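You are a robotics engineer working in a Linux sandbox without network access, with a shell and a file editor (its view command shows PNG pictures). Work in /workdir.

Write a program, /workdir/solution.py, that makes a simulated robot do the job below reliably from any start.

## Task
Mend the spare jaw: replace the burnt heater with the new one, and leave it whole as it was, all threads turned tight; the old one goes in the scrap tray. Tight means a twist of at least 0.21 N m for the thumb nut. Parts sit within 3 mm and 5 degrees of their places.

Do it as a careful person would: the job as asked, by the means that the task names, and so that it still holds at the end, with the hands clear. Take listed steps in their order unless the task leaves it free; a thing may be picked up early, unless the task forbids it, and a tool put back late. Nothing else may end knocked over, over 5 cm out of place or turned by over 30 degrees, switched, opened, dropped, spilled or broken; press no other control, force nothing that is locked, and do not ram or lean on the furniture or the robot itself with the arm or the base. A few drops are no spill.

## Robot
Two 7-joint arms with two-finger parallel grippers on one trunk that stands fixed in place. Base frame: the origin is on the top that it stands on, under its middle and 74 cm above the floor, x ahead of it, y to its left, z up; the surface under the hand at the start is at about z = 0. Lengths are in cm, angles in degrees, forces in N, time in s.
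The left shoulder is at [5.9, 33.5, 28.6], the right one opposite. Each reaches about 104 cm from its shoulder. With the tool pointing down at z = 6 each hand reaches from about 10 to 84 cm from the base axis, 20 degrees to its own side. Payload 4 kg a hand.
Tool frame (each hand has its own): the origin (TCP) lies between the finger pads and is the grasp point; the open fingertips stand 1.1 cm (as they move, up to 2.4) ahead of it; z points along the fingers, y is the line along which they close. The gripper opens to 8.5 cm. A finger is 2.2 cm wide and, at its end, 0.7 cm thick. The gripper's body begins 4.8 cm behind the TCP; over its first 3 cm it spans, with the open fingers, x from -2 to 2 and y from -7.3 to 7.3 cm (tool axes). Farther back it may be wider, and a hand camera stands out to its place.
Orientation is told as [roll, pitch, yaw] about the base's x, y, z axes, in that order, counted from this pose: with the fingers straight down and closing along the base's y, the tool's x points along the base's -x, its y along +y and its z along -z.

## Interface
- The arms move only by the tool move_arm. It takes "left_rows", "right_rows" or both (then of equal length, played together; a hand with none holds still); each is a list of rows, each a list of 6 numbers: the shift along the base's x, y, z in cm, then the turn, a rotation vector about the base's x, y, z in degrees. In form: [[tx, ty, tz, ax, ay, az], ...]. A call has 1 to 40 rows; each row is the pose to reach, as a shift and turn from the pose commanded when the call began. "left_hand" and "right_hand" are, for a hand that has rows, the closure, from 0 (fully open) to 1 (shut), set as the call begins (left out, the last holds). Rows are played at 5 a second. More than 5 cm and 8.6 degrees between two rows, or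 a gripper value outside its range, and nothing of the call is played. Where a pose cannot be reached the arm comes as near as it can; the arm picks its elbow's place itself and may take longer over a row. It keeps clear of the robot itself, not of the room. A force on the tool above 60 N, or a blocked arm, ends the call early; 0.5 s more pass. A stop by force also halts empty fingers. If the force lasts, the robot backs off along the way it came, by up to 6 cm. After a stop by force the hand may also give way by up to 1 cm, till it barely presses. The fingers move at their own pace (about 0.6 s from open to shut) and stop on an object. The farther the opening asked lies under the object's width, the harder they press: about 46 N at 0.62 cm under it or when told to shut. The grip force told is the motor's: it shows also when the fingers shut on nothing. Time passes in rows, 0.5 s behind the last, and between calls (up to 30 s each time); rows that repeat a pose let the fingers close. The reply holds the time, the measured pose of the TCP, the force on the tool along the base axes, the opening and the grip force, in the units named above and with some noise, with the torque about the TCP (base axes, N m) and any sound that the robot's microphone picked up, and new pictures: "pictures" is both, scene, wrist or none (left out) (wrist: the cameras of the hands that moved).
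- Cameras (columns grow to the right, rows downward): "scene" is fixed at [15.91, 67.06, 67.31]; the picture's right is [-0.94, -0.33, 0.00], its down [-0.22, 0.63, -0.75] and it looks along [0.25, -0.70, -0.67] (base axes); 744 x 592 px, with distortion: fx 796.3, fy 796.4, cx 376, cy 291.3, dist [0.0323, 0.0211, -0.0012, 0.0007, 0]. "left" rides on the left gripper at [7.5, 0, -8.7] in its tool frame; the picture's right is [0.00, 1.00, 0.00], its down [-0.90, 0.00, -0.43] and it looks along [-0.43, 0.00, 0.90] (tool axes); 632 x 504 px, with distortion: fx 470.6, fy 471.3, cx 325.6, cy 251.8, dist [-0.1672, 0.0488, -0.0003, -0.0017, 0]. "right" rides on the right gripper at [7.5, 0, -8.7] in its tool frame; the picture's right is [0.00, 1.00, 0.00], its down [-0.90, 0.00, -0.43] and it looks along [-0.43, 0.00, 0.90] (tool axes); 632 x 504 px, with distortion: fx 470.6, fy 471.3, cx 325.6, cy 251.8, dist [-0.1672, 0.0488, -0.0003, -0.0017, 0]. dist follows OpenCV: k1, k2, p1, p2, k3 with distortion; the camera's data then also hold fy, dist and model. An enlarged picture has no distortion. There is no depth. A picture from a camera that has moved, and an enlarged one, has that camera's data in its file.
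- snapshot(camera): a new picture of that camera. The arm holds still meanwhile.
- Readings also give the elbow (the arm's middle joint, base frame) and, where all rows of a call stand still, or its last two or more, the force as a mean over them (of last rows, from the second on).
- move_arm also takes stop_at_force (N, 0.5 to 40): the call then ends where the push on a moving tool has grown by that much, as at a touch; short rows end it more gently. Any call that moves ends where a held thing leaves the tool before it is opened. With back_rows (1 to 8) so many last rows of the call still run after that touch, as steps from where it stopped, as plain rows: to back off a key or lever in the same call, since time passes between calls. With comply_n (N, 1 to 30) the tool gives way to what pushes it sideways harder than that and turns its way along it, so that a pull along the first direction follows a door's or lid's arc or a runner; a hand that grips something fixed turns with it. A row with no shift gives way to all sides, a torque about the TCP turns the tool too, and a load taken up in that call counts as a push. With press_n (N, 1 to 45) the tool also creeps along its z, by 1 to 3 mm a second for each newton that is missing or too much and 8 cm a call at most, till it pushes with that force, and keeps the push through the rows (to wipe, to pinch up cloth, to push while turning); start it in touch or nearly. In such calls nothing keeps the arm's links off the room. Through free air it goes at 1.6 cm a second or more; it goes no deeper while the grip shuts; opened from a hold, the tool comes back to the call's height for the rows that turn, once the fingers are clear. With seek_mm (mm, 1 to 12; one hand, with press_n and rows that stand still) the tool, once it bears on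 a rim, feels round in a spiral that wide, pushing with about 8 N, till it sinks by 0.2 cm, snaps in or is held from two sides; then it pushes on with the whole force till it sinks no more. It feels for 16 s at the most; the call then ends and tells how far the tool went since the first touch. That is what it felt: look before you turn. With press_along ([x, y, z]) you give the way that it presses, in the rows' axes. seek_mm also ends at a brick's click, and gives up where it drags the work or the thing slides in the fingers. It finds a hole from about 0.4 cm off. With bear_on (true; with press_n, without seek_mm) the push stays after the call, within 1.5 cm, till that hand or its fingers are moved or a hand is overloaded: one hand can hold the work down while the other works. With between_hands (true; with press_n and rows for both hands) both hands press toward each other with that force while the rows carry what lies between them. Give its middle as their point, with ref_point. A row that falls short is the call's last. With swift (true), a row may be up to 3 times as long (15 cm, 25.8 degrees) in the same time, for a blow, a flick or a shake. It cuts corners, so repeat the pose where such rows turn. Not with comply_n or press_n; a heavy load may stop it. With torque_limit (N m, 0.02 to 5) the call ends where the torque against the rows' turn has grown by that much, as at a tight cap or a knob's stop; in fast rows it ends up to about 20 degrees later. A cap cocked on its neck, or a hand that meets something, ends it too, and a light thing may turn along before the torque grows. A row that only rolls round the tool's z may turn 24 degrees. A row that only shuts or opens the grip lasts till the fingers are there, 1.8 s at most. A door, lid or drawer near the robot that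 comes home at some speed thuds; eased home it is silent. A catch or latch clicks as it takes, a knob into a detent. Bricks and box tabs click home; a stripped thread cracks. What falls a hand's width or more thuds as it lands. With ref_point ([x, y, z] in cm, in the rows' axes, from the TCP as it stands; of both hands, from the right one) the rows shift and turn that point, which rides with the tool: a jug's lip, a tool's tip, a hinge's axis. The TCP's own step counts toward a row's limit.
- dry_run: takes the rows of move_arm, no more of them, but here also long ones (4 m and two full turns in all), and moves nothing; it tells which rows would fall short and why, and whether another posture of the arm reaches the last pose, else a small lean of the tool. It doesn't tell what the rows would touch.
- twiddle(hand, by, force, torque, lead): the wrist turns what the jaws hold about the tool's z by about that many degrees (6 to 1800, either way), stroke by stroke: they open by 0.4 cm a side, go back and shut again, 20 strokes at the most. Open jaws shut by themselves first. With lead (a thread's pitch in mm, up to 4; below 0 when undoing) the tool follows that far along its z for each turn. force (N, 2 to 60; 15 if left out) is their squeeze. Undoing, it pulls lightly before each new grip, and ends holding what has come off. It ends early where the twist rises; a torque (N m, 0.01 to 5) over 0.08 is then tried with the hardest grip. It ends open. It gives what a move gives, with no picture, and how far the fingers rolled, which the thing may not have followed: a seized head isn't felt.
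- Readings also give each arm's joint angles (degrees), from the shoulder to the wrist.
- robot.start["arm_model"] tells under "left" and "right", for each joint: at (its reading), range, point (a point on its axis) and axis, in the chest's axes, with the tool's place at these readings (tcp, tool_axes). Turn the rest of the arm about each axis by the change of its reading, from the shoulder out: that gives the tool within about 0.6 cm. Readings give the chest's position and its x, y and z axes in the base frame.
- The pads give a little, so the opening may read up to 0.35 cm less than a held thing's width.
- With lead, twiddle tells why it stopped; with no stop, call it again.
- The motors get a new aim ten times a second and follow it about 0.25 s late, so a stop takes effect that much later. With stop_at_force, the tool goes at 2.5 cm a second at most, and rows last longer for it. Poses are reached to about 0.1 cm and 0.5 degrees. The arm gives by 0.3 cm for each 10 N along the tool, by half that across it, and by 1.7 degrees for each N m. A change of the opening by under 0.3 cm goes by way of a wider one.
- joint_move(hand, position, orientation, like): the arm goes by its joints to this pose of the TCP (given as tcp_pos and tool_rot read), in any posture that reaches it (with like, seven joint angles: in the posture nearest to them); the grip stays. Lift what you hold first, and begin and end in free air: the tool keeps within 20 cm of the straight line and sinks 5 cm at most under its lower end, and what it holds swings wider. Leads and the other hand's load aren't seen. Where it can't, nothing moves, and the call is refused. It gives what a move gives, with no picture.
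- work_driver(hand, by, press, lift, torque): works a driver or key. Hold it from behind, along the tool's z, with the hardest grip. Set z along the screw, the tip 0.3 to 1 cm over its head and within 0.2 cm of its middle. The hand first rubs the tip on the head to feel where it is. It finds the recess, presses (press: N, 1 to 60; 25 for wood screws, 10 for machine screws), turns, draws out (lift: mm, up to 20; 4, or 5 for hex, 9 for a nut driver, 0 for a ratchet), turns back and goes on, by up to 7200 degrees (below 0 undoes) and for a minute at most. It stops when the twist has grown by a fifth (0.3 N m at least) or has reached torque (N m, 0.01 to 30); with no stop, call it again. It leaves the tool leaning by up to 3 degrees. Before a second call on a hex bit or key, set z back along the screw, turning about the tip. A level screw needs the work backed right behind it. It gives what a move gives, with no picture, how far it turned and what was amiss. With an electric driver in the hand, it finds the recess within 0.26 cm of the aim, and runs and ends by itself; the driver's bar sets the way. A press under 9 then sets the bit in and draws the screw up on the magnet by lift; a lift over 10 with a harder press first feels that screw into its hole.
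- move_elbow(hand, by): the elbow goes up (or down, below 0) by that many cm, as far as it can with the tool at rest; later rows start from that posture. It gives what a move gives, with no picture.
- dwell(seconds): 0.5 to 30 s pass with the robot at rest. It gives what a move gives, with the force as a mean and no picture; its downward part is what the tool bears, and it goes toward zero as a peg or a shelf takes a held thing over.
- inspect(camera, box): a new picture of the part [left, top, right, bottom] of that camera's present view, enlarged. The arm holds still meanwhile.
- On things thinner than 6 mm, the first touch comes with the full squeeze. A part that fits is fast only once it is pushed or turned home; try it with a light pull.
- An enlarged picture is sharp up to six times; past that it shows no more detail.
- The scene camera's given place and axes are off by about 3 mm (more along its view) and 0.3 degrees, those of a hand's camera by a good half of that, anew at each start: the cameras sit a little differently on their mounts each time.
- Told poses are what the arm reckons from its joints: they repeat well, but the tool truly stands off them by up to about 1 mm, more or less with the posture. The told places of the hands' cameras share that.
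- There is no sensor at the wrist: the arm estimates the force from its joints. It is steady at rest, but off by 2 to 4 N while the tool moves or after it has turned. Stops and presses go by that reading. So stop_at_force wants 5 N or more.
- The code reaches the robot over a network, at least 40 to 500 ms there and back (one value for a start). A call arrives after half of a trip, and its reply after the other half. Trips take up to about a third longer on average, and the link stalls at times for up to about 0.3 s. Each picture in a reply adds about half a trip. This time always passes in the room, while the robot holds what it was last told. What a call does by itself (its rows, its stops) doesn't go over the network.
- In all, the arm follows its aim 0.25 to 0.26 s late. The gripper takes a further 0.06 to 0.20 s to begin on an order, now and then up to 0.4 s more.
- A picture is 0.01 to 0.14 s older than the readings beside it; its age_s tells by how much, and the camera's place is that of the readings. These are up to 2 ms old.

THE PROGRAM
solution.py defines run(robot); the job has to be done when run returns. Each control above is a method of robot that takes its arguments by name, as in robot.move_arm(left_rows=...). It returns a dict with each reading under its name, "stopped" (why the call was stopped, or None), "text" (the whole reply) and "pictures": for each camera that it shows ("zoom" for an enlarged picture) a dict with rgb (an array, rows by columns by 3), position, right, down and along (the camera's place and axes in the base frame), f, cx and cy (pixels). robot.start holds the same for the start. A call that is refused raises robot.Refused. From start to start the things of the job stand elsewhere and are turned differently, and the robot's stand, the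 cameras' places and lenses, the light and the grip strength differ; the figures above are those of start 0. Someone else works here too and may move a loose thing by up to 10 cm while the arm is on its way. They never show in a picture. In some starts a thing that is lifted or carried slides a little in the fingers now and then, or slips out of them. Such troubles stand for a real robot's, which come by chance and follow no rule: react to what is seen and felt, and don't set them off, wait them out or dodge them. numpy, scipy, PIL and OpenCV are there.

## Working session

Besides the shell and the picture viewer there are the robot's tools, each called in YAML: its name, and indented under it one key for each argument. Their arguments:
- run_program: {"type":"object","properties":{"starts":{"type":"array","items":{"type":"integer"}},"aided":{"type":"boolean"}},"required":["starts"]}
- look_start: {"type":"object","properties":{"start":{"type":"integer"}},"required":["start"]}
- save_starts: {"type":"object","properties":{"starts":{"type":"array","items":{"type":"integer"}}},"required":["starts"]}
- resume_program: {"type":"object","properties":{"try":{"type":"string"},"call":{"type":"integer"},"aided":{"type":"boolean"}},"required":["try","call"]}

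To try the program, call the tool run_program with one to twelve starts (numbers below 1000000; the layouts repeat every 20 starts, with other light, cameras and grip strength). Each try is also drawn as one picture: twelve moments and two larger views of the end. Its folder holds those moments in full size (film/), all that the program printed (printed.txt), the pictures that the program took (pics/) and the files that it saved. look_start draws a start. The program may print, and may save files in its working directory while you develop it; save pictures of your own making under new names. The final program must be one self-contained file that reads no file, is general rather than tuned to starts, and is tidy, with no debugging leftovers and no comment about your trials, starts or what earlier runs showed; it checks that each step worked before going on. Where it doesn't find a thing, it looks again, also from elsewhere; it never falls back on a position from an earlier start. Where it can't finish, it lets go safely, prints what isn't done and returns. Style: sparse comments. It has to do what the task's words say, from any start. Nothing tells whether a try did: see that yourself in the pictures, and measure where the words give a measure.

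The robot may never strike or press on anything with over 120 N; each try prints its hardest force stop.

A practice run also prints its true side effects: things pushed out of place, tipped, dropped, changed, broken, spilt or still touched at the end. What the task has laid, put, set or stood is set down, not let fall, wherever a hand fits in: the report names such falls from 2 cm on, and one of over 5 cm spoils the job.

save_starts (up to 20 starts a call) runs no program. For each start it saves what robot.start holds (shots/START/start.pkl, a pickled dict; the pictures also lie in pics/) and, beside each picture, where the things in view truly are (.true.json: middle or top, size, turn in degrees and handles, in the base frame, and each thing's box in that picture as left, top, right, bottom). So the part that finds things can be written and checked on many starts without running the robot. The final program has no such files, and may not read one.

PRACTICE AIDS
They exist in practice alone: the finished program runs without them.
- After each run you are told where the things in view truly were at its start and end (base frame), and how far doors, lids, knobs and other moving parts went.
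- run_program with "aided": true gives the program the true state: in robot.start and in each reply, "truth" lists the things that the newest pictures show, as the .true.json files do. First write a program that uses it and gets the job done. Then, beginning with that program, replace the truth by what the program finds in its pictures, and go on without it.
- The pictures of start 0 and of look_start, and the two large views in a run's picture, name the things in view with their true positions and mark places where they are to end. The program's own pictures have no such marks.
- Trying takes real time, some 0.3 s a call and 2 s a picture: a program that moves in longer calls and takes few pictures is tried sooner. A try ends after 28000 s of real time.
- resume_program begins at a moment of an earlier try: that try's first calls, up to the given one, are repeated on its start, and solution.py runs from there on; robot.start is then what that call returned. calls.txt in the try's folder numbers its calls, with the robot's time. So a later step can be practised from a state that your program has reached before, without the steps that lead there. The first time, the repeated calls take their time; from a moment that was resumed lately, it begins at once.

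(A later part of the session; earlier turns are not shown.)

```bash
cd /workdir && cat src/job.py
```

```text
SEAT, BENCH, TRAY = "on the jaw", "on the bench", "in the scrap tray"
HAND, ASTRAY, LOST = "in the hand", "astray", "lost"
PATIENCE = 900
LIKELY, SURE = 0.64, 0.77
STROKE = 176.0
LEAD = 0.125 * STROKE / 360
NUDGES = [(0, 0), (0.12, 0), (-0.12, 0), (0, 0.12), (0, -0.12), (0.24, 0), (-0.24, 0), (0, 0.22), (0, -0.22)]


@dataclass(eq=False)
class Part:
    """A loose part. Its `home` is its pose on the jaw, `along` the way there from the jaw's middle.

    Its `kind` changes while it lies on edge; `sort` is what it is when it does not.
    """
    kind: Kind
    along: float = 0.0
    place: str = SEAT
    home: np.ndarray = None
    pose: np.ndarray = None

    def __post_init__(self):
        self.sort = self.kind

    def is_home(self, fit):
        """Whether a located pose is the one in its seat. A nut may be anywhere on its stud."""
        kind, rot = self.sort, axes(*fit[3:])
        upright = rot[2, 2] > cos(15) or not kind.top
        in_line = kind.round or abs(wrap(fit[3] - self.home[3], 180)) < 3
        rise = fit[2] - self.home[2] + np.abs(rot[2]) @ kind.half - kind.half[2]
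        return upright and in_line and np.hypot(*fit[:2] - self.home[:2]) < 0.4 and -0.4 < rise < 0.3 + (kind is NUT)


@dataclass
class Grasp:
    """A way to take a part.

    `pose` is the part's pose with the hand's yaw, `hold` its middle in the tool's frame followed by the hand's
    pitch against it, `end` the pitch at which it will be set down and `level` the height of the carry.
    """
    pose: np.ndarray
    hold: np.ndarray
    end: float
    level: float
    cost: float

    def way_up(self, down):
        """The hand's way from the grasp: straight up, then on to the carry, drawing back if it leans over the bench."""
        back = np.r_[axes(down[3])[:, 0] * 10 * sin(down[4]) * (self.pose[2] < 2), 0, 0]
        return at_height(down, min(down[2] + 4.4, self.level)), at_height(down + back, self.level)


def hand_poses(poses, holds):
    """Where the hand must be for a held part to have these poses."""
    hands = turned(poses, 0, holds[..., 3])
    hands[..., :3] -= (tool_axes(hands[..., 3], hands[..., 4]) @ holds[..., :3, None])[..., 0]
    return hands


def hold_for(kind, lie, end, pitch, shift, bite):
    """The hold on a part that lies at one pitch and is to end at another, with the fingertips over the ground."""
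    depth = min(kind.rest(lie), 1.2) - bite - 1.1 * abs(sin(pitch))
    tip = shift * axes(0, lie)[:, 0] - [0.65 * sin(2 * pitch), 0, depth]
    rise = axes(0, end - lie)[2]
    tip += rise * max(0.1 + 1.1 * abs(sin(pitch + end - lie)) - tip @ rise - kind.rest(end), 0)
    return np.r_[UP * TIP - tip @ tool_axes(0, pitch), pitch - lie]


def turns_left(kind, pitch):
    """How many quarter turns it takes to get a part upright."""
    quarters = round(abs(pitch) / 90)
    return 2 - quarters if kind is BAR_ON_EDGE else quarters


def grasps_for(part, plain):
    """The ways to take a part, or only the plainest. Those that turn it towards upright cost the least."""
    kind, found = part.kind, []
    period = 360 if kind.top else 180
    tilt, reach = wrap(part.pose[4], period), 0.5 if kind.half[0] < 2 else 2.6
    ends = [end for end in (0, 90, -90, 180) if end <= period / 2 and turns_left(kind, end) <= turns_left(kind, tilt)]
    spins = range(0, 360, 30) if kind.round and tilt % 180 == 0 else (0, 180)
    styles = [(0, False)] if plain or part.place == SEAT else product((0, reach, -reach), (False, True))
    for (shift, shallow), pitch, spin, end in product(styles, (0, 12, -12, 24, -24, 36, -42, 48), spins, ends):
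        last = -wrap((-tilt if spin == 180 else tilt) - end - pitch, period)
        if -45 < last < 56:
            lie = pitch + end - last
            bite = 0.95 if shallow else kind.bite if pitch == last == 0 or part.place == SEAT else 0.2
            level = CARRY + (kind.half[0] + abs(shift)) * max(abs(sin(lie)), abs(sin(end)))
            cost = (abs(pitch) + abs(last)) / 6 + 4 * bool(shift) + 5 * shallow + 70 * turns_left(kind, end)
            pose = np.r_[turned(part.pose, spin)[:4], lie]
            found.append(Grasp(pose, hold_for(kind, lie, end, pitch, shift, bite), end, level, cost))
    least = min(grasp.cost for grasp in found)
    return [grasp for grasp in found if not plain or grasp.cost < least + 1]


def settle(kind, fit):
    """The sort and the pose of a located part, as the hand has to deal with it."""
    *middle, yaw, pitch, roll = fit
    if abs(cos(pitch)) < 0.2:
        yaw, roll = yaw - roll * np.sign(sin(pitch)), 0
    if abs(wrap(pitch, 90)) < 1 + 10 / kind.half[0]:
        pitch = 90.0 * round(pitch / 90)
    if kind is BAR and abs(roll) > 45:
        kind = BAR_ON_EDGE
    return kind, np.r_[middle[:2], max(middle[2], kind.rest(pitch)), yaw, wrap(pitch, 360 if kind.top else 180)]


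class Job:
    def __init__(self, robot):
        self.robot = robot
        self.room = Room()
        self.arms = [Arm(robot, side, self.room) for side in ("right", "left")]
        self.arm = self.main = self.arms[0]
        self.nuts, self.sleeves = ([Part(kind, along) for along in (-STUD, STUD)] for kind in (NUT, SLEEVE))
        self.bar, self.burnt, self.heater = Part(BAR), Part(BURNT), Part(HEATER, place=LOST)
        self.parts = [*self.nuts, *self.sleeves, self.bar, self.burnt, self.heater]
        self.jaw = self.tray = self.grasp = None
        self.rescuing, self.misses = False, []

    # Getting about

    def plan(self, routes, costs, arms, part=None, holds=None, thorough=False):
        """Plans for an open hand, or for one that handles a part with one hold for each route."""
        hands, spared = hand_spheres(WIDE, np.zeros((2, 3))) * np.ones((len(routes), 1, 1)), []
        if part:
            hands[:] = hand_spheres(part.kind.opening, np.zeros((2, 3)))
            span = (part.kind.half[0] - 0.6) * tool_axes(0, holds[:, 3])[:, 0]
            hands[:, :2, :3] = np.stack([holds[:, :3] + span, holds[:, :3] - span], 1)
            spared = [other for other in self.parts if other is part or other.place == SEAT and part.place != ASTRAY]
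        plans = []
        for arm in arms if len(routes) else ():
            extra = 0 if arm is self.arm or self.arm.parked else 6
            plans += arm.planner.choose(arm, routes, costs + extra, hands, spared, thorough)
        return sorted(plans, key=lambda plan: plan.cost)

    def approach(self, plans, opening=None):
        """Bring a hand to the start of the best route that the arm confirms it can follow."""
        tried = []
        for plan in plans:
            if len(tried) == 5:
                break
            if any(plan.arm is other.arm and np.abs(plan.route - other.route).max() < 8 for other in tried):
                continue
            if plan.posture is None and tried and not self.arm.load:
                continue
            tried.append(plan)
            if plan.arm is not self.arm:
                self.arm.park()
                self.arm = plan.arm
            if plan.posture is not None:
                self.arm.swing(plan.posture)
            lead = at_height(self.arm.pose, max(self.arm.pose[2], CARRY))
            if self.arm.can_follow(np.vstack([lead, plan.route])):
                self.arm.go(lead)
                self.arm.go(plan.route[0], opening=opening)
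                return plan
            self.arm.planner.failures.append(plan.route[:2][-1])
        return None

    def look_from(self, poses, costs, arms):
        if not self.approach(self.plan(poses[:, None], costs, arms), WIDE):
            return None
        view = self.arm.look()
        self.room.carve(view)
        return view

    def look_at(self, point, distance, yaws, arms):
        yaws, pitches = np.array(list(product(yaws, (0, -15, 15, -30, 30))), float).T
        eye = CAMERA + distance * np.array([-0.36, 0, 0.93])
        poses = np.c_[[*point[:2], 0] - tool_axes(yaws, pitches) @ eye, yaws, pitches]
        return self.look_from(poses, np.abs(pitches) / 5, arms)

    def look_closely(self, point, distance):
        """Pictures of a spot from three sides. The other arm helps only if the working one gets fewer than two."""
        sides, views = self.arm.pose[3] + np.add.outer([0, 120, 240], [-30, 0, 30]), []
        for arm in self.arms:
            if len(views) < 2:
                if not arm.calibrated:
                    self.measure_jaw(arm)
                views += filter(None, (self.look_at(point, distance, yaws, [arm]) for yaws in sides))
        return views

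    def look_round(self, arm, x=33, y=-5):
        """Pictures of the bench on all sides, from high up."""
        for yaw in (0, 90, 180, 270)[::arm.sign]:
            poses = np.array([[x + further, y * arm.sign, HIGH, yaw, 0] for further in (0, 5)], float)
            view = self.look_from(poses, np.array([0.0, 3.0]), [arm])
            if view:
                yield view

    # Finding things

    def put(self, part, place, pose=None):
        part.place = place
        part.pose = part.pose if pose is None else np.array(pose, float)
        self.room.note(part, [] if place in (HAND, LOST) else [part_box(part.kind, part.pose)])

    def set_jaw(self, place):
        self.jaw = place
        self.room.note("jaw", jaw_boxes(place))
        self.room.note("studs", boxes_at(place, [(x, 0, 0.35, 0.35, STUD_TOP) for x in (-STUD, STUD)]))
        for part in self.parts:
            part.home = pose_at(place + axes(place[2])[:, 0] * part.along, part.kind.seat)
            if part.place == SEAT:
                self.put(part, SEAT, part.home)

    def set_tray(self, place):
        self.tray = place
        self.room.note("tray", tray_boxes(place))

    def in_tray(self, pose):
        return (np.abs((pose[:2] - self.tray[:2]) @ axes(self.tray[2])[:2, :2]) < [4.5, 4.2]).all()

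    def gap(self, part, points):
        """How far points are from everything that the part cannot share a place with."""
        inside = [self.burnt, self.heater] if part is self.bar else []
        spared = [part, "studs", *(other for other in inside if other.place == SEAT)]
        return self.room.gap_to_things(points, spared) * self.room.is_open(points)

    def suspects(self, part, view, centre, radius):
        """Patches of the part's size in a picture that are no known thing, each with its score and place."""
        patches = ((score, np.array(place)) for score, *place in part_candidates(view, part.kind, centre, radius))
        unknown = (patch for patch in patches if self.gap(part, at_height(patch[1], 0)) > 0.3)
        return [patch for patch in islice(unknown, 4) if patch[0] > 0.6]

    def sight(self, part, view, centre, radius):
        """Look in one picture for a part that stands upright on the bench, and note where it is."""
        kind, found = part.kind, []
        for score, guess in self.suspects(part, view, centre, radius):
            place, quality = fit_part(view, kind, guess, kind.rest())
            quality += 0.1 * (part.pose is not None and np.linalg.norm(place[:2] - part.pose[:2]) < 0.5)
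            if quality > 0.55 and score + quality > 1.45:
                found.append((score + quality - 0.01 * np.linalg.norm(place[:2] - centre), place))
        if not found:
            return False
        place = max(found, key=lambda entry: entry[0])[1]
        if part.pose is not None:
            place[2] = part.pose[3] + (0 if kind.round else wrap(place[2] - part.pose[3], 180))
        self.put(part, BENCH, pose_at(place, kind.rest()))
        return True

    def leads(self, part):
        """Where to search for a part, and how widely: round its last pose, then wherever something is like it."""
        if part.pose is not None:
            yield part.pose[:2], 14
        for station, arm in product(((33, -5), (40, 26)), self.arms):
            for view in self.look_round(arm, *station):
                yield from ((place[:2], 6) for _, place in self.suspects(part, view, (35, 0), 60))
            yield from ((self.jaw[:2], 14), (self.tray[:2], 9))

    def examine(self, part, centre, radius):
        """Look for a part round a spot. Gives how well its likeliest pose fits, and that pose."""
        kind, rated = part.sort, [(0.0, None)]
        views = self.look_closely(centre, 29 + kind.half[0])
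        hunches = [part.home] * bool(part.pose is not None and np.linalg.norm(part.home[:2] - centre) < radius)
        for fit, quality in locate(views, kind, centre, radius, partial(self.gap, part), hunches) if views[1:] else ():
            if part.is_home(fit) or self.gap(part, fit[:3]) > 0.15:
                expected = part.is_home(fit) or part.pose is not None and np.linalg.norm(fit[:3] - part.pose[:3]) < 1
                misses = sum(np.linalg.norm(fit[:3] - miss[:3]) < 1 for miss in self.misses)
                rated.append((quality + 0.06 * (expected - misses), fit))
        return max(rated, key=itemgetter(0))

    def find(self, part):
        """Search from several sides for a part that may lie anywhere and in any way."""
        part.place, searched, best = LOST, [], (LIKELY, None)
        for centre, radius in self.leads(part):
            if any(np.linalg.norm(centre - middle) + radius / 2 < width for middle, width in searched):
                continue
            searched.append((centre, radius))
            quality, fit = self.examine(part, centre, radius)
            if LIKELY - 0.05 < quality < SURE:
                quality, fit = self.examine(part, fit[:2], 4)
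            best = max(best, (quality, fit), key=itemgetter(0))
            if best[0] >= SURE:
                break
        if best[1] is None:
            raise Mishap("it is nowhere to be seen")
        if part.is_home(best[1]):
            part.kind = part.sort
            return self.put(part, SEAT, at_height(part.home, best[1][2]) if part.kind is NUT else part.home)
        part.kind, pose = settle(part.sort, best[1])
        if part.pose is not None and abs(wrap(pose[3] - part.pose[3])) > 90:
            pose = turned(pose, 180, -2 * pose[4])
        self.put(part, ASTRAY, pose)

    def survey(self):
        for arm in self.arms:
            arm.move(at_height(arm.pose, 42))
        for arm in self.arms:
            arm.park()
        views = [View(self.robot.snapshot(camera="scene")["pictures"]["scene"])]
        self.room.carve(views[0])
        for arm in self.arms:
            views += self.look_round(arm)
            jaw, tray = find_jaw(views), find_tray(views)
            if jaw is not None and tray is not None:
                break
        else:
            raise Mishap("the jaw or the scrap tray cannot be found")
        self.set_jaw(jaw)
        self.set_tray(tray)
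        self.room.put_wall(axes(jaw[2])[:, 1])
        if not any(self.sight(self.heater, view, (35, 0), 50) for view in views[::-1]):
            self.find(self.heater)

    def choose_main(self):
        """Pick the arm that will work on the jaw. It must reach both nuts; the rest can be handed over."""
        moves = [*((nut, BENCH, 200) for nut in self.nuts), (self.burnt, TRAY, 40), (self.heater, SEAT, 40)]
< truncated lines 311-376 >
...ld for grasp in again], (len(best), 1))
        down = hand_poses((pose_at(places[best], 0)[:, None] + [grasp.pose for grasp in again]).reshape(-1, 5), holds)
        routes, ease = np.stack([at_height(down, again[0].level), down], 1), np.full(len(best), 200.0)
        for plan in self.plan(routes, 0 * down[:, 0], [self.main] if upright else self.arms, part, holds, True)[::-1]:
            ease[plan.index // len(again)] = plan.cost
        costs = costs[best] + 0.5 * (ease - ease.min(initial=200))
        good = np.argsort(costs)[:24 if upright else 60]
        return pose_at(places[best[good]], kind.rest(end), end), costs[good]

    @staticmethod
    def taking(part, grasp):
        down = hand_poses(grasp.pose, grasp.hold)
        freed = turned(down, STROKE if part.kind is NUT and part.place == SEAT else 0)
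        return np.array([*grasp.way_up(down)[::-1], down, freed, *grasp.way_up(freed)])

    @staticmethod
    def deliveries(part, grasp, goal, poses):
        down = hand_poses(poses, grasp.hold)
        started = turned(down, -STROKE if part.kind is NUT and goal == SEAT else 0)
        return np.stack([at_height(down, grasp.level), down, started], 1)

    def pick_plans(self, part, goal):
        """Plans to take a part so that it can then be brought to the goal, and the grasps that they count in."""
        grasps = grasps_for(part, goal == SEAT or part.place == SEAT and part.kind is not BURNT)
        takings, holds = np.array([self.taking(part, grasp) for grasp in grasps]), np.array([g.hold for g in grasps])
        costs = np.array([grasp.cost for grasp in grasps])
        arms = [self.main] if SEAT in (goal, part.place) else self.arms
        usable = list(dict.fromkeys(plan.index for plan in self.plan(takings, costs, arms, part, holds, True)))[:16]
        if not usable:
            return [], grasps
        targets = {end: self.targets(part, goal, end) for end in {grasps[i].end for i in usable}}
        onward, extras, which = [], [], []
        for i in usable:
            poses, extra = targets[grasps[i].end]
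            spin = (grasps[i].pose - part.pose)[3] if part.kind is BAR and goal == SEAT else 0
            onward.append(self.deliveries(part, grasps[i], goal, turned(poses, spin)))
            extras, which = np.r_[extras, extra], which + [i] * len(poses)
        routes = np.concatenate([takings[which], np.vstack(onward)], 1)
        plans = self.plan(routes, costs[which] + extras, arms, part, holds[which])
        return [replace(plan, route=plan.route[:takings.shape[1]], index=which[plan.index]) for plan in plans], grasps

    def delivery_plans(self, part, goal):
        grasp = self.grasp
        fit_for_seat = self.arm is self.main and not self.rescuing and abs(grasp.hold[0]) < 2 and abs(grasp.hold[3]) < 10
        if goal == SEAT and not fit_for_seat:
            return []
        poses, costs = self.targets(part, goal, grasp.end)
        routes = self.deliveries(part, grasp, goal, poses)
        return self.plan(routes, costs, [self.arm], part, np.tile(grasp.hold, (len(routes), 1)))

    # Handling parts

    def bring(self, part, goal):
        """Take a part to the goal from wherever it is, by way of the bench if need be."""
        deadline = self.arm.reply["time"] + PATIENCE
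        for _ in range(14):
            if self.arm.reply["time"] > deadline and not self.arm.load:
                break
            try:
                self.back_off()
                if not self.arm.load:
                    self.pick(part, goal)
                if self.arm.load and self.deliver(part, goal):
                    return
            except Mishap as mishap:
                print(f"{part.kind.name}: {mishap}")
        raise Mishap(f"the {part.kind.name} could not be put {goal}")

    def back_off(self):
        """Take stock of what the hand holds, and raise it clear of the work."""
        arm = self.arm
        if arm.load and not arm.grips(arm.load, LOOSELY):
            self.put(arm.load, LOST, [*arm.tcp[:2], arm.load.sort.rest(), arm.pose[3], 0])
            arm.load = None
        if not arm.load and arm.reading("gripper_force") > 10:
            arm.grip(arm.width + 1.2)
        level = self.grasp.level if self.grasp else CARRY
        if arm.tcp[2] < level - 0.5:
            arm.move(at_height(arm.pose, level), 1.0)

    def pick(self, part, goal):
        if part.place == LOST:
            self.find(part)
        kind, place = part.kind, part.place
        for aim in dict.fromkeys([BENCH if place == ASTRAY and goal == SEAT else goal, BENCH]):
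            plans, grasps = self.pick_plans(part, aim)
            plan = self.approach(plans, kind.opening)
            if plan:
                break
        else:
            if kind.round and abs(part.pose[4]) == 90:
                part.kind = kind.on_edge()
                return self.put(part, place, turned(part.pose, 90, -part.pose[4]))
            self.doubt(part)
            raise Mishap("no way to take it was found")
        arm, self.grasp, self.rescuing = self.arm, grasps[plan.index], place == ASTRAY
        part.home = turned(part.home, (self.grasp.pose - part.pose)[3] * (kind is BAR))
        self.put(part, place, [*self.grasp.pose[:3], plan.route[1, 3], self.grasp.pose[4]])
        if place == BENCH and not self.line_up(part):
            return
        down = hand_poses(part.pose, self.grasp.hold)
        try:
            self.close_on(part, down)
        except Mishap:
            arm.planner.failures.append(down)
            self.doubt(part)
            raise
        if kind is NUT and place == SEAT:
            self.unscrew(part)
        arm.load = part
        self.put(part, HAND)
        for pose, step in zip(self.grasp.way_up(arm.pose), (2.0 if place == BENCH else 0.5, 2.0)):
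            arm.go(pose, step)

    def doubt(self, part):
        """Have a part looked for again."""
        if part.place == ASTRAY:
            self.misses.append(part.pose)
        part.place = LOST

    def line_up(self, part):
        """Watch a part from ever closer till it lies still under the hand. False if it has moved far."""
        arm, planned = self.arm, part.pose
        for attempt in range(6):
            before = part.pose
            view = arm.look()
            if not self.sight(part, view, before[:2], 12):
                self.put(part, LOST)
                return False
            if np.abs((part.pose - planned)[[0, 1, 3]] / [1.5, 1.5, 10]).max() > 1:
                self.room.carve(view)
                return False
            arm.go(self.grasp.way_up(hand_poses(part.pose, self.grasp.hold))[0])
            if attempt and np.abs((part.pose - before)[[0, 1, 3]] / [0.2, 0.2, 2]).max() < 1:
                return True
        return False

    def close_on(self, part, down):
        arm = self.arm
        arm.go(self.grasp.way_up(down)[0])
        if arm.lower(down[2], 0.4, 9) > down[2] + 0.3:
            raise Mishap("the fingers met something on the way down")
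        arm.go(down)
        arm.grip(0)
        if not arm.grips(part, LOOSELY if self.rescuing else 0.35):
            raise Mishap("the fingers did not close on it")

    def check_hold(self, part):
        """See how the part sits in the fingers. False if it cannot be made out there."""
        view, hold = self.arm.look(), self.grasp.hold
        tool, tcp = view.tool
        rot, origin = tool @ tool_axes(0, hold[3]).T, tcp + tool @ hold[:3]
        (along, _, up, pitch, _), quality = fit_held(view, part.kind, rot, origin)
        if quality < 0.45:
            return False
        if abs(up) < part.kind.blur and abs(pitch) < 1.5 + 7 * part.kind.blur:
            ray = (view.position - origin) @ rot - UP * part.kind.half[2]
            along, up, pitch = along - up * ray[0] / ray[2], 0.0, 0.0
        self.grasp.hold = hold + [*(rot @ [along, 0, up] @ tool), -pitch]
        return True

    def deliver(self, part, goal):
        """Carry the held part to the goal, or else to the bench. Tells whether it is at the goal."""
        plan = self.approach(self.delivery_plans(part, goal))
        if plan and goal == SEAT:
            if self.fit(part, np.r_[part.home[:3], plan.route[1, 3], 0]):
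                return self.verify_seat(part)
            plan = None
        place = goal if plan else BENCH
        plan = plan or self.approach(self.delivery_plans(part, BENCH))
        if not plan:
            raise Mishap("no place to set it down was found")
        self.set_down(part, place, plan.route[1])
        return part.place == goal

    def let_go(self, part, place, pose):
        self.arm.load = None
        self.put(part, place, pose)
        self.arm.grip(part.kind.opening)

    def set_down(self, part, place, down):
        arm, grasp = self.arm, self.grasp
        pose = np.r_[down[:3] + tool_axes(*down[3:]) @ grasp.hold[:3], down[3], grasp.end]
        seen = part.kind is part.sort and grasp.end == 0 and abs(grasp.hold[3]) < 40 and self.check_hold(part)
        down = hand_poses(pose, grasp.hold)
        arm.go(at_height(down, down[2] + (1.2 if seen else 3.0) + 2.5 * (place == TRAY)))
        if arm.lower(down[2] - (0.35 if seen else 0.7), 0.18) > down[2] + (0.8 if seen else 2.0):
            arm.planner.failures.append(down)
            self.room.note(object(), [Box(pose[[0, 1, 3]], (1.0, 1.0), 0.5)])
            raise Mishap("something is in the way where it was to be set down")
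        self.let_go(part, place, pose)
        arm.go(at_height(arm.pose, grasp.level))
        if place == TRAY:
            self.verify_tray(part)
        elif self.rescuing or not self.sight(part, arm.look(), pose[:2], 12):
            self.find(part)
            if turns_left(part.kind, part.pose[4]) == 0 and part.pose[2] < part.kind.rest() + 0.3:
                self.put(part, BENCH, pose_at(part.pose[[0, 1, 3]], part.kind.rest()))

    def verify_tray(self, part):
        place, quality = fit_part(self.measure_tray(), part.kind, part.pose[[0, 1, 3]], part.pose[2], 1.0)
        if quality < 0.4 or not self.in_tray(place):
            self.put(part, LOST)

    # Work on the jaw

    def fit(self, part, pose):
        """Lower the held part into its seat, feeling about a little if it does not go in."""
        arm, kind = self.arm, part.kind
        entry, slack = (kind.seat + 1.0, 0.25) if kind is HEATER else (STUD_TOP + 0.5 + kind.rest(), 0.6)
        for nudge in [(0, 0)] * (kind is NUT) + NUDGES:
            if not self.check_hold(part):
                return False
            seated = hand_poses(pose + [*axes(pose[3]) @ [*nudge, 0], 0, 0], self.grasp.hold)
            above = at_height(seated, seated[2] + entry - kind.seat)
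            arm.go(at_height(above, arm.pose[2]))
            arm.go(above)
            if kind is NUT:
                if self.start_thread(above):
                    return self.tighten(part, pose)
            elif arm.lower(seated[2] - 0.25) < seated[2] + slack:
                self.let_go(part, SEAT, pose)
                return True
            arm.go(at_height(arm.pose, above[2] + 0.6), 0.5)
        return False

    def verify_seat(self, part):
        arm = self.arm
        arm.go(at_height(arm.pose, arm.pose[2] + 1.5))
        (along, across, up, pitch, _), quality = fit_held(arm.look(), part.kind, axes(part.pose[3]), part.pose[:3])
        arm.go(at_height(arm.pose, CARRY))
        if not (quality > 0.3 and np.hypot(along, across) < 0.4 and up < 0.3 and abs(pitch) < 5):
            self.find(part)
        return part.place == SEAT and part.pose[2] < part.home[2] + 0.3

    def is_caught(self, lift):
        """Pull at the nut in the fingers; tells whether a thread holds it."""
        arm = self.arm
        start = arm.pose
        arm.move(at_height(start, start[2] + lift), 0.2)
        if arm.lag < 0.22:
            return False
        arm.move(start, 0.2)
        return True

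    def unscrew(self, part):
        arm = self.arm
        start = arm.pose
        for stroke in range(1, 21):
            risen = at_height(start, start[2] + LEAD * min(stroke, 13))
            arm.twist(turned(risen, STROKE), 0.4, opening=0)
            if not arm.grips(part):
                raise Mishap("it is no longer in the fingers")
            if arm.lag < 0.25 and not self.is_caught(0.4):
                return
            arm.twist(risen, opening=3.8)
        raise Mishap("it does not come off its stud")

    def start_thread(self, above):
        arm = self.arm
        arm.lower(above[2] - 1.2, 0.1, 6)
        arm.twist(turned(arm.pose, -STROKE), -0.25, wait=0)
        return self.is_caught(0.6)

    def is_tight(self):
        arm = self.arm
        arm.call("twiddle", hand=arm.side, by=45, force=30, lead=1.25, torque=0.33)
        arm.sync()
        return "torque asked" in arm.reply["text"]

    def tighten(self, part, pose):
        """Run a started nut down its stud, stroke by stroke, and turn it tight."""
        arm = self.arm
        self.let_go(part, SEAT, pose)
        start = hand_poses(pose, hold_for(NUT, 0, 0, 0, 0, NUT.bite))
        for stroke in range(36):
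            level = at_height(start, start[2] + LEAD * max(11 - stroke, 0))
            arm.twist(level, opening=3.8)
            arm.grip(0)
            if not arm.grips(part):
                raise Mishap("the fingers did not close on it")
            free = arm.twist(turned(level, -STROKE), -LEAD, wait=0, torque_limit=0.25)
            if (not free or stroke > 12) and self.is_tight() and self.is_tight():
                return True
        raise Mishap("it does not get tight")

    # The job

    def work(self, steps):
        """Do the job; each step is struck off the list once it is done."""
        self.survey()
        self.choose_main()
        jaw = self.measure_jaw(self.main)
        if jaw is None:
            raise Mishap("the jaw cannot be measured")
        self.set_jaw(jaw)
        self.measure_tray()
        moves = [([*self.nuts, *self.sleeves, self.bar], BENCH), ([self.burnt], TRAY), ([self.heater], SEAT),
                 ([self.bar, *self.sleeves], SEAT), (self.nuts, SEAT)]
        for parts, goal in moves:
            for part in parts:
                self.bring(part, goal)
            steps.pop(0)

    def finish(self):
        """Set down whatever is still in the hand, and take the hands away."""
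        self.back_off()
        if self.arm.load:
            self.bring(self.arm.load, BENCH)
        self.arm.park()


def run(robot):
    steps = ["take the jaw apart", "put the burnt heater in the scrap tray", "fit the new heater",
             "put the bar and the sleeves back", "tighten both thumb nuts"]
    job = Job(robot)
    for stage in (lambda: job.work(steps), job.finish):
        try:
            stage()
        except Mishap as mishap:
            print(f"Stopped: {mishap}.")
    print(f"Not done: {'; '.join(steps)}." if steps else "The jaw is mended.")
```

```bash
cd /workdir && sed -n 305,380p src/job.py
```

```text
        if not any(self.sight(self.heater, view, (35, 0), 50) for view in views[::-1]):
            self.find(self.heater)

    def choose_main(self):
        """Pick the arm that will work on the jaw. It must reach both nuts; the rest can be handed over."""
        moves = [*((nut, BENCH, 200) for nut in self.nuts), (self.burnt, TRAY, 40), (self.heater, SEAT, 40)]

        def effort(arm):
            self.main = arm
            cramped = max(0, 36 - np.linalg.norm(arm.planner.shoulder - self.jaw[:2]))
            costs = [min([plan.cost for plan in self.pick_plans(part, goal)[0]] + [most]) for part, goal, most in moves]
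            return sum(costs) + 5 * cramped

        self.arm.park()
        self.arms = sorted(self.arms, key=effort)
        self.main = self.arms[0]

    def measure_jaw(self, arm):
        """Look at the jaw from four sides, to learn how a hand's camera sits. Gives the jaw's place, or None."""
        arm.calibrated = True
        for shift in (0, 45):
            views = []
            for side, distance in ((-130, 35), (-45, 41), (45, 31), (130, 41)):
                yaws = arm.planner.azimuth(self.jaw) + 180 + side + shift + np.array([-15, 0, 15])
                view = self.look_at(self.jaw, distance, yaws, [arm])
                if view:
                    views.append(view)
            found = [place for place in (find_jaw([view], self.jaw[:2], 12) for view in views) if place is not None]
            if len(views) > 2 and found:
                jaw, mount, quality = calibrate(views, np.r_[np.median(found, 0)[:2], self.jaw[2]])
                if quality > 0.78:
                    arm.mount = mount
                    return jaw
        return None

    def measure_tray(self):
        """Look at the scrap tray from close by. Gives the picture."""
        view = self.look_at(self.tray, 33, range(0, 360, 45), self.arms) or self.arm.look()
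        tray = find_tray([view], self.tray[:2], 15)
        if tray is not None:
            self.set_tray(tray)
        return view

    # Choosing where and how

    def targets(self, part, goal, end):
        """Poses in which a part may be set down, with their costs."""
        kind = part.kind
        if goal == SEAT:
            spins = np.arange(0, 360, 30) if kind.round else np.array([0] if kind is BAR else [0, 180])
            return turned(part.home, spins), 0.0 * spins
        if goal == TRAY:
            local = np.array(list(product((0, -1.8, 1.8), (0, -1.2, 1.2), (0, -20, 20, 180, 160, 200))))
            costs = np.abs(np.c_[local[:, :2], wrap(local[:, 2], 180)]) @ [3.0, 4.0, 0.2]
            return pose_at(self.tray + local @ axes(self.tray[2]).T, TRAY_FLOOR + kind.rest(end), end), costs
        poses, costs = self.parking(part, end)
        spins = np.array([0]) if end % 180 else np.arange(0, 360, 60 if kind.round else 180)
        return turned(poses[:, None], spins).reshape(-1, 5), np.repeat(costs, len(spins))

    def parking(self, part, end):
        """Free poses on the bench near a part's seat, with costs that tell how well it can be taken again there."""
        kind, upright = part.kind, turns_left(part.kind, end) == 0
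        yaws = np.arange(0, 360 if end % 180 else 1 if kind.round else 180, 45)
        places, width = self.room.spots(part, self.jaw[:2], self.jaw[2] + yaws, kind.rest(end + 90))
        reach = np.array([np.linalg.norm(places[:, :2] - arm.planner.shoulder, axis=1) for arm in self.arms])
        awkward = np.maximum(np.abs(reach - 46) - 14, 0)
        costs = 0.4 * np.linalg.norm(places[:, :2] - part.home[:2], axis=1) + 1.5 * np.maximum(4.5 - width, 0)
        costs += awkward[self.arms.index(self.main)] + 0.1 * awkward.sum(0) + 0.6 * np.maximum(16 - places[:, 0], 0)
        again = grasps_for(Part(kind, place=BENCH, pose=np.array([0, 0, kind.rest(end), 0, end])), True)
        stride = 2 if upright else 5
        best = np.argsort(costs)[::stride][:(360 if upright else 720) // len(again)]
        holds = np.tile([grasp.hold for grasp in again], (len(best), 1))
        down = hand_poses((pose_at(places[best], 0)[:, None] + [grasp.pose for grasp in again]).reshape(-1, 5), holds)
        routes, ease = np.stack([at_height(down, again[0].level), down], 1), np.full(len(best), 200.0)
        for plan in self.plan(routes, 0 * down[:, 0], [self.main] if upright else self.arms, part, holds, True)[::-1]:
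            ease[plan.index // len(again)] = plan.cost
```

```bash
cd /workdir && cat src/head.py src/find.py src/things.py
```

```text
"""Replace the burnt heater of the spare sealing jaw.

Lengths are in cm and angles in degrees, in the robot's base frame. What stands flat on the bench
has a place (x, y, yaw). A part or a hand has a pose (x, y, z, yaw, pitch); at pitch 0 a part is
the right way up and a hand points down.
"""
from copy import copy
from dataclasses import dataclass, replace
from functools import partial
from itertools import chain, islice, product
from operator import itemgetter

import cv2
import numpy as np
from scipy import ndimage
from scipy.optimize import least_squares
from scipy.spatial.distance import cdist
from scipy.spatial.transform import Rotation

UP = np.array([0.0, 0.0, 1.0])
DOWN = np.diag([-1.0, 1.0, -1.0])


class Mishap(Exception):
    """A step did not go as it should."""


def sin(angle):
    return np.sin(np.radians(angle))


def cos(angle):
    return np.cos(np.radians(angle))


def unit(vectors):
    return vectors / (np.linalg.norm(vectors, axis=-1, keepdims=True) + 1e-12)


def turn(vector):
    return Rotation.from_rotvec(vector, degrees=True).as_matrix()


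def turn_between(a, b):
    return Rotation.from_matrix(b @ np.swapaxes(a, -1, -2)).as_rotvec(degrees=True)


def axes(yaw, pitch=0.0, roll=0.0):
    angles = np.stack(np.broadcast_arrays(roll, pitch, yaw), -1)
    return Rotation.from_euler("xyz", angles.reshape(-1, 3), degrees=True).as_matrix().reshape(*angles.shape, 3)


def tool_axes(yaw, pitch):
    return axes(yaw, pitch) @ DOWN


def wrap(angle, period=360.0):
    return (angle + period / 2) % period - period / 2


def ramp(values, low, high):
    return np.clip((values - low) / (high - low), 0, 1)


def at_height(poses, z):
    poses = np.array(poses, float)
    poses[..., 2] = z
    return poses


def turned(poses, yaw, pitch=0.0):
    return poses + np.multiply.outer(yaw, [0, 0, 0, 1, 0]) + np.multiply.outer(pitch, [0, 0, 0, 0, 1])


def pose_at(places, z, pitch=0.0):
    places = np.asarray(places, float)
    return turned(np.concatenate([at_height(places, z), 0 * places[..., :2]], -1), places[..., 2], pitch)


def frame(place, z=0.0):
    return axes(place[2]), at_height(place, z)


def search(view, evidence, z, half, centre, radius, cell, band, is_round=False):
    """Where a level rectangle or disc of high evidence, with low evidence round it, best fits.

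    Gives (score, x, y, yaw) for each fair fit, the best first; a perfect one scores 1.
    """
    span = np.arange(-radius - half[0] - band[1], radius + half[0] + band[1], cell)
    x, y = np.meshgrid(span + centre[0], span + centre[1])
    points = np.stack([x, y, np.full_like(x, z)], -1)
    plan = view.sample(evidence, view.project(points)) * view.sees(points)
    count = int((np.hypot(*half) + band[1]) / cell) + 1
    u, v = np.meshgrid(*[np.arange(-count, count + 1) * cell] * 2)
    best, best_yaw = np.full(x.shape, -1.0), np.zeros(x.shape)
    for yaw in [0] if is_round else range(0, 180, 5):
        local = np.stack([u, v], -1) @ axes(yaw)[:2, :2]
        depth = np.hypot(u, v) - half[0] if is_round else (np.abs(local) - half).max(-1)
        inside, outside = depth < 0, (depth > band[0]) & (depth < band[1])
        kernel = (inside / inside.sum() - outside / outside.sum()) / 2
        score = cv2.filter2D(plan.astype(np.float32), -1, kernel, borderType=cv2.BORDER_CONSTANT)
        best_yaw[score > best] = yaw
        best = np.maximum(best, score)
    best[np.hypot(x - centre[0], y - centre[1]) > radius] = -1
    peaks = np.argwhere((best == ndimage.maximum_filter(best, int(3 / cell))) & (best > 0.3))
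    return sorted(((best[i, j], x[i, j], y[i, j], best_yaw[i, j]) for i, j in peaks), reverse=True)


def snap(view, shape, guess, z, span, swing):
    """The place near a guess at which the shape lies on the most edges."""
    shifts = np.stack(np.meshgrid(*[np.linspace(-span, span, 21)] * 2, [0]), -1).reshape(-1, 1, 3)
    best = (-1.0, guess)
    for yaw in guess[2] + np.arange(-swing, swing + 0.1):
        rot, origin = frame([*guess[:2], yaw], z)
        points, _, across = shape((view.position - origin) @ rot).in_view(view, rot, origin)
        pixels = view.project(points + shifts)
        slope = view.sample(view.smooth, pixels + across) - view.sample(view.smooth, pixels - across)
        strength = np.linalg.norm(slope, axis=2)
        score = (strength / (strength + 20) * view.sees(points + shifts)).mean(1)
        best = max(best, (score.max(), np.r_[guess[:2] + shifts[score.argmax(), 0, :2], yaw]), key=lambda b: b[0])
    return best[1]


def find_jaw(views, centre=(40, 0), radius=55):
    fits = [(None, 0.6)]
    for view in views:
        for score, *guess in search(view, view.red - view.table, 0.8, PLATE_HALF, centre, radius, 0.4, (0.4, 2.0))[:1]:
            for flip in (0, 180) if score > 0.45 else ():
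                start = snap(view, jaw_edges, guess + UP * flip, 0.0, 1.0, 4)
                target = (view, jaw_edges, lambda values, _: frame(values))
                fits.append(fit_edges([target], start, np.array([1, 1, 3]), (8, 4, 2)))
    return max(fits, key=lambda fit: fit[1])[0]


def find_tray(views, centre=(40, 0), radius=55):
    found, cell = [(0.6,)], 0.2 if radius < 20 else 0.4
    for view in views:
        found += search(view, view.yellow - view.table, 2.6, TRAY_HALF, centre, radius, cell, (0.2, 2.0))
    return np.array(max(found)[1:]) if len(max(found)) > 1 else None


def calibrate(views, jaw):
    """Fit the jaw's place and the camera's mount to views of the jaw taken with open fingers."""

    def placed(pose):
        def place(values, view):
            view.set_mount(values[3:])
            return pose or frame(values[:3])
        return place

    targets = [(view, jaw_edges, placed(None)) for view in views]
    spread = np.array([1, 1, 3] + [0.2] * 6)
    values, _ = fit_edges(targets, np.r_[jaw, np.zeros(6)], spread, (8, 4, 2))
    for view in views:
        unmasked = copy(view)
        unmasked.opening = None
        targets.append((unmasked, fingertip_edges, placed(view.tool)))
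    values, quality = fit_edges(targets, values, spread, (8, 4, 2, 2))
    return values[:3], values[3:], quality


def part_candidates(view, kind, centre, radius):
    """Patches on the bench that have about the size of the part."""
    evidence = (1 - 2 * view.table) * (1 if kind.dark else view.lit)
    cell = 0.1 if kind.round and radius < 20 else 0.2
    return search(view, evidence, 2 * kind.rest(), kind.half[:2], centre, radius, cell, (0.3, 1.1), kind.round)


def fit_part(view, kind, guess, z, span=0.6):
    """The place of an upright part near a guess, and how well it fits."""
    start = snap(view, kind.face, np.array(guess, float), z, span, 0 if kind.round else 4)
    spread = np.array([0.3, 0.3, 0.01 if kind.round else 3])
    place, quality = fit_edges([(view, kind.face, lambda values, _: frame(values, z))], start, spread, (3, 2, 2), 1.5)
    rot, origin = frame(place, z)
    in_sight = view.sees(kind.face(UP * 100).points @ rot.T + origin).mean()
    return place, quality * min(1.0, in_sight / 0.9)


def fit_held(view, kind, rot, origin):
    """How an upright part lies off its expected pose: (along, across, up, pitch, yaw) in its frame, and the fit."""
    start = snap(view, kind.face, at_height(origin, np.degrees(np.arctan2(rot[1, 0], rot[0, 0]))), origin[2], 0.5, 0)

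    def place(values, _):
        return rot @ turn([0, values[3], values[4]]), origin + rot @ values[:3]

    guess = np.r_[(at_height(start, origin[2]) - origin) @ rot, 0, 0]
    spread = np.array([0.3, 0.1, 0.1, 1.0, 0.01 if kind.round else 0.5])
    return fit_edges([(view, kind.face, place)], guess, spread, (6, 3, 2), 1.5)


def edge_maps(view):
    """For eight directions, how well an edge across that direction stands out near each pixel."""
    down, right = np.gradient(view.smooth, axis=(0, 1))
    slopes = np.array([np.linalg.norm(right * cos(a) + down * sin(a), axis=2) for a in np.arange(8) * 22.5])
    steepest = slopes.max(0)
    maps = (slopes > 0.93 * steepest) * ramp(steepest, 1.5, 8).astype(np.float32)
    maps = [cv2.GaussianBlur(cv2.dilate(layer, np.ones((3, 3))), (0, 0), 1.8) for layer in maps]
    return np.array([layer - 0.7 * cv2.GaussianBlur(layer, (0, 0), 8) for layer in maps])


def edge_scores(view, maps, kind, rot, origins):
    """How much of the part's outline would lie on edges of the picture, at each of these origins."""
    middle = origins.mean(0)
    edges = kind.outline((view.position - middle) @ rot)
    points, _, across = edges.only(slice(None, None, len(edges.sign) // 32 + 1)).in_view(view, rot, middle)
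    way = np.rint(np.degrees(np.arctan2(across[:, 1], across[:, 0])) / 22.5).astype(int) % 8
    pixels = np.clip(view.project(points + (origins - middle)[:, None]) + 0.5, 0, view.size - 1).astype(int)
    return maps[way, pixels[..., 1], pixels[..., 0]].mean(1)


def rough_poses(views, kind, centre, radius, gap, cell=0.3):
    """Poses in which the part would be borne, cover no bare bench and lie on edges in all views, the best first."""
    span = np.arange(-radius, radius, cell)
    grid = np.stack(np.meshgrid(span + centre[0], span + centre[1], np.arange(0.2, 10, cell), indexing="ij"), -1)
    points, gaps = grid.reshape(len(span), -1, 3), gap(grid)
    seen = [view.sees(points) for view in views]
    ground = [view.bare if kind is NUT else np.maximum(view.bare, view.yellow) for view in views]
    bare = sum(view.sample(image, view.project(points)) * s for view, image, s in zip(views, ground, seen))
    solid = (bare < np.minimum(sum(seen) - 1.2, 1.3)).reshape(gaps.shape) & (gaps > 0.05)
    cells = np.argwhere(solid & (np.indices(solid.shape).sum(0) % 2 < 1 + kind.round))
    drop = np.minimum(gaps, grid[..., 2])[tuple(cells.T)]
    solid = np.pad(solid, 30, constant_values=((1, 1), (1, 1), (0, 1)))
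    probes = np.vstack([np.eye(3), -np.eye(3)]) * (np.array(kind.half) - 0.35) / cell
    maps, found = [edge_maps(view) for view in views], []
    for pitch, roll in product(kind.pitches, kind.rolls):
        borne = cells[drop < kind.rest(pitch) + 0.9 + 0.6 * bool(roll)]
        for yaw in range(0, 180, 6) if not kind.round else range(0, 360, 20) if pitch % 180 else [0]:
            rot, spots = axes(yaw, pitch, roll), borne
            for probe in np.rint(probes @ rot.T).astype(int):
                spots = spots[solid[tuple((spots + 30 + probe).T)]]
            origins, scores = grid[tuple(spots.T)], np.zeros(len(spots))
            for view, layers, keep in zip(views, maps, (800, 200, 40, 30)) if len(spots) else ():
                scores += edge_scores(view, layers, kind, rot, origins)
                best = np.argsort(-scores)[:keep]
                origins, scores = origins[best], scores[best]
            found += [(score, (*origin, yaw, pitch, roll)) for score, origin in zip(scores, origins)]
    return np.array([pose for _, pose in sorted(found, reverse=True)])


def rib_evidence(views, rot, origin):
    """What the bar's ribs say to a pose: from 1 if they show on its top to -1 if they show on its underside."""
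    strip = np.stack(np.meshgrid(np.arange(-4, 4.1, 0.5), np.arange(-0.75, 0.8, 0.1), [0]), -1)[:, :, 0]
    shown, due = {1: 0.0, -1: 0.0}, False
    for view, side in product(views, shown):
        points = (strip + UP * side) @ rot.T + origin
        if side * unit(view.position - origin) @ rot[:, 2] > 0.2 and view.sees(points).mean() > 0.7:
            shade = np.log(view.sample(view.rgb, view.project(points)).mean((1, 2)) + 6)
            shown[side] = max(shown[side], ramp(abs(np.fft.rfft(shade)[4]) / 8, 0.06, 0.16))
            due |= side > 0
    return shown[1] - shown[-1] - 0.5 * due * (1 - shown[1])


def yellow_evidence(views, origin):
    """What its colour says to a place of a nut: from 0 if the pictures are yellow there to -1 if not."""
    points = origin + np.array([list(product((-0.6, 0, 0.6), repeat=3))])
    return ramp(np.mean([view.sample(view.yellow, view.project(points)) for view in views]), 0.15, 0.4) - 1


def locate(views, kind, centre, radius, gap, hunches):
    """Search for a part that may lie in any way. `gap` tells how far points are from known things.

    Gives the hunches and the likeliest other poses, each fitted, with its roll added and with how well it fits.
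    """
    targets = [(view, kind.outline, lambda values, _: (axes(*values[3:]), values[:3])) for view in views]
    spread = np.array([0.4, 0.4, 0.4, 10, 10, 0.01 if kind.round else 10])
    poses, guesses = rough_poses(views, kind, centre, radius, gap), [np.r_[hunch, 0] for hunch in hunches]
    while len(poses) and len(guesses) < 36:
        ways_up = [poses[0], poses[0] * [1, 1, 1, 1, 1, -1] + [0, 0, 0, 0, 180, 0]][:1 + (kind is BAR)]
        guesses += [pose + [0, 0, 0, 0, 0, roll] for pose in ways_up for roll in (0, -18, 18)[:1 if kind.round else 3]]
        spines = axes(*poses[:, 3:].T)[..., 2 if kind.round else 0]
        alike = (np.abs(spines @ spines[0]) > cos(14)) & (poses[:, 5] == poses[0, 5])
        poses = poses[~alike | (cdist(poses[:1, :3], poses[:, :3])[0] > 0.9)]
    for guess in guesses:
        fit, quality = fit_edges(targets, guess, spread, (6, 4, 2), 1.2)
        if kind is BAR:
            quality += 0.12 * rib_evidence(views, axes(*fit[3:]), fit[:3])
        if kind is NUT:
            quality += 0.25 * yellow_evidence(views, fit[:3])
        yield fit, quality
STUD = 6.2
STUD_TOP = 8.3
PLATE_HALF = (11.5, 5.24)
TRAY_HALF = (8.0, 5.5)
TRAY_FLOOR = 0.5


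@dataclass(eq=False)
class Kind:
    """A sort of loose part. Its frame has the origin in its middle and x along its length.

    `seat` is the height of its middle on the jaw, `bite` how far over its underside the fingers end,
    `marks` are the holes, seams and ribs on its faces, `pitches` and `rolls` the ways in which it may lie.
    It has a `top` if it matters which way up it is. `blur` is how far one picture may mistake its height.
    """
    name: str
    half: tuple
    seat: float
    bite: float
    opening: float
    marks: Edges
    pitches: tuple
    rolls: tuple = (0,)
    top: bool = False
    hub: tuple = ()
    dark: bool = False
    blur: float = 0.15

    @property
    def round(self):
        return self.half[0] == self.half[1]

    def rest(self, pitch=0.0):
        """How high its middle is over its lowest point."""
        return self.half[0] * np.abs(sin(pitch)) + self.half[2] * np.abs(cos(pitch))

    def on_edge(self):
        """The same part rolled on to its narrow side, to be held by its top and its underside."""
        half_x, half_y, half_z = self.half
        return replace(self, half=(half_x, half_z, half_y), opening=2 * half_z + 1.6, top=False, hub=())

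    def rim(self, half_x, half_y, z):
        return circle(half_x, z) if self.round else loop(corners(half_x, half_y, z), 0.3)

    def face(self, eye):
        """The edges that show best from above."""
        rim = self.rim(*self.half)
        if not (self.round or self.top):
            rim.points[(np.abs(rim.tangents[:, 0]) < 0.5) & (rim.facing(eye) > 0.5), 2] *= -1
        return rim + self.marks.only(self.marks.points[:, 2] == self.half[2])

    def outline(self, eye):
        """All the edges that can be seen from the eye."""
        half_x, half_y, top = self.half
        radius, neck = self.hub or (0, -top)
        blocks = [(half_x, half_y, neck, top)] + [(radius, radius, -top, neck)] * bool(self.hub)
        edges = self.marks
        for half_x, half_y, low, high in blocks:
            sides = unit(np.cross(eye, UP)) * [[half_x], [-half_x]] if self.round else corners(half_x, half_y, 0)
            edges += self.rim(half_x, half_y, low) + self.rim(half_x, half_y, high)
            edges += lines(at_height(sides, low), at_height(sides, high))
        x, y, z = (edges.points + np.multiply.outer([0.1, 0.3, 0.6, 1.0, 1.5], unit(eye - edges.points))).T
        behind = np.zeros(len(x), bool)
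        for half_x, half_y, low, high in blocks:
            beside = np.hypot(x, y) - half_x if self.round else np.maximum(np.abs(x) - half_x, np.abs(y) - half_y)
            behind |= (np.max([beside, low - z, z - high], 0) < -0.02).any(1)
        return edges.only(~behind)


def bore(radius, half_height, x=0.0):
    return circle(radius, half_height, (x, 0), 28) + circle(radius, -half_height, (x, 0), 28)


RIBS = lines(*[[(x, y, 1.0) for y in (-1.12, -0.48, -0.08, 0.48, 1.12)] for x in (-4.6, 4.6)], step=0.6)
BAR_MARKS = bore(0.45, 0.9, STUD) + bore(0.45, 0.9, -STUD) + RIBS + loop(corners(4.7, 0.88, -0.9), 0.3)
SEAMS = loop(corners(0.8, 0.76, 3.7)[:, ::-1]) + loop(corners(0.8, 0.76, -3.7)[:, ::-1])
LEANS = tuple(range(-56, 57, 8))

NUT = Kind("thumb nut", (1.47, 1.47, 0.8), 8.2, 0.2, 4.2, bore(0.43, 0.8), (0, 25, 55, 90, 125, 155, 180),
           top=True, hub=(0.9, -0.2))
SLEEVE = Kind("spacer sleeve", (1.05, 1.05, 0.8), 6.6, 0.45, 3.6, bore(0.47, 0.8), (0, 25, 55, 90))
BAR = Kind("crimp bar", (7.5, 1.5, 0.9), 4.9, 0.25, 4.4, BAR_MARKS, (*LEANS, 90), (0, 45, -45, 90), top=True)
BAR_ON_EDGE = BAR.on_edge()
HEATER = Kind("new heater", (4.5, 0.76, 0.8), 4.3, 0.55, 3.0, SEAMS, LEANS, (0, 45), blur=0.3)
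BURNT = replace(HEATER, name="burnt heater", bite=0.6, dark=True)

JAW_BLOCKS = [((-8.25, -2.45, 0), (8.25, 2.45, 3.9)), ((-2.7, 2.5, 0), (2.7, 4.7, 3.0)),
              ((-7.7, -1.7, 4), (7.7, 1.7, 6.1)),
              ((-STUD - 1.6, -1.6, 5), (-STUD + 1.6, 1.6, 9.1)), ((STUD - 1.6, -1.6, 5), (STUD + 1.6, 1.6, 9.1))]


def jaw_edges(eye):
    """The fixed edges of the jaw: its red plate, the label on it and the brass body."""
    plate = loop(corners(*PLATE_HALF, 0.74, (0, 0.24)), sign=-1)
    plate.points[plate.facing(eye) > 0, 2] = 0
    body = loop(corners(8.29, 2.51, 4.0), sign=1)
    edges = plate + loop(corners(7.53, 0.715, 0.79, (0, -3.92)), sign=1) + body.only(body.facing(eye) < 0)
    return edges.only(~hidden(edges.points, eye, JAW_BLOCKS))


def fingertip_edges(_):
    """The front and inner edges of the open fingertips, in the tool's frame."""
    ends = np.array([[(0.86, 4.355, 1.1), (-0.9, 4.28, 1.1)], [(0.86, 4.955, 1.1), (0.7, 4.28, 1.1)]])
    return lines(*ends, least=24) + lines(*ends * [1, -1, 1], least=24)
```

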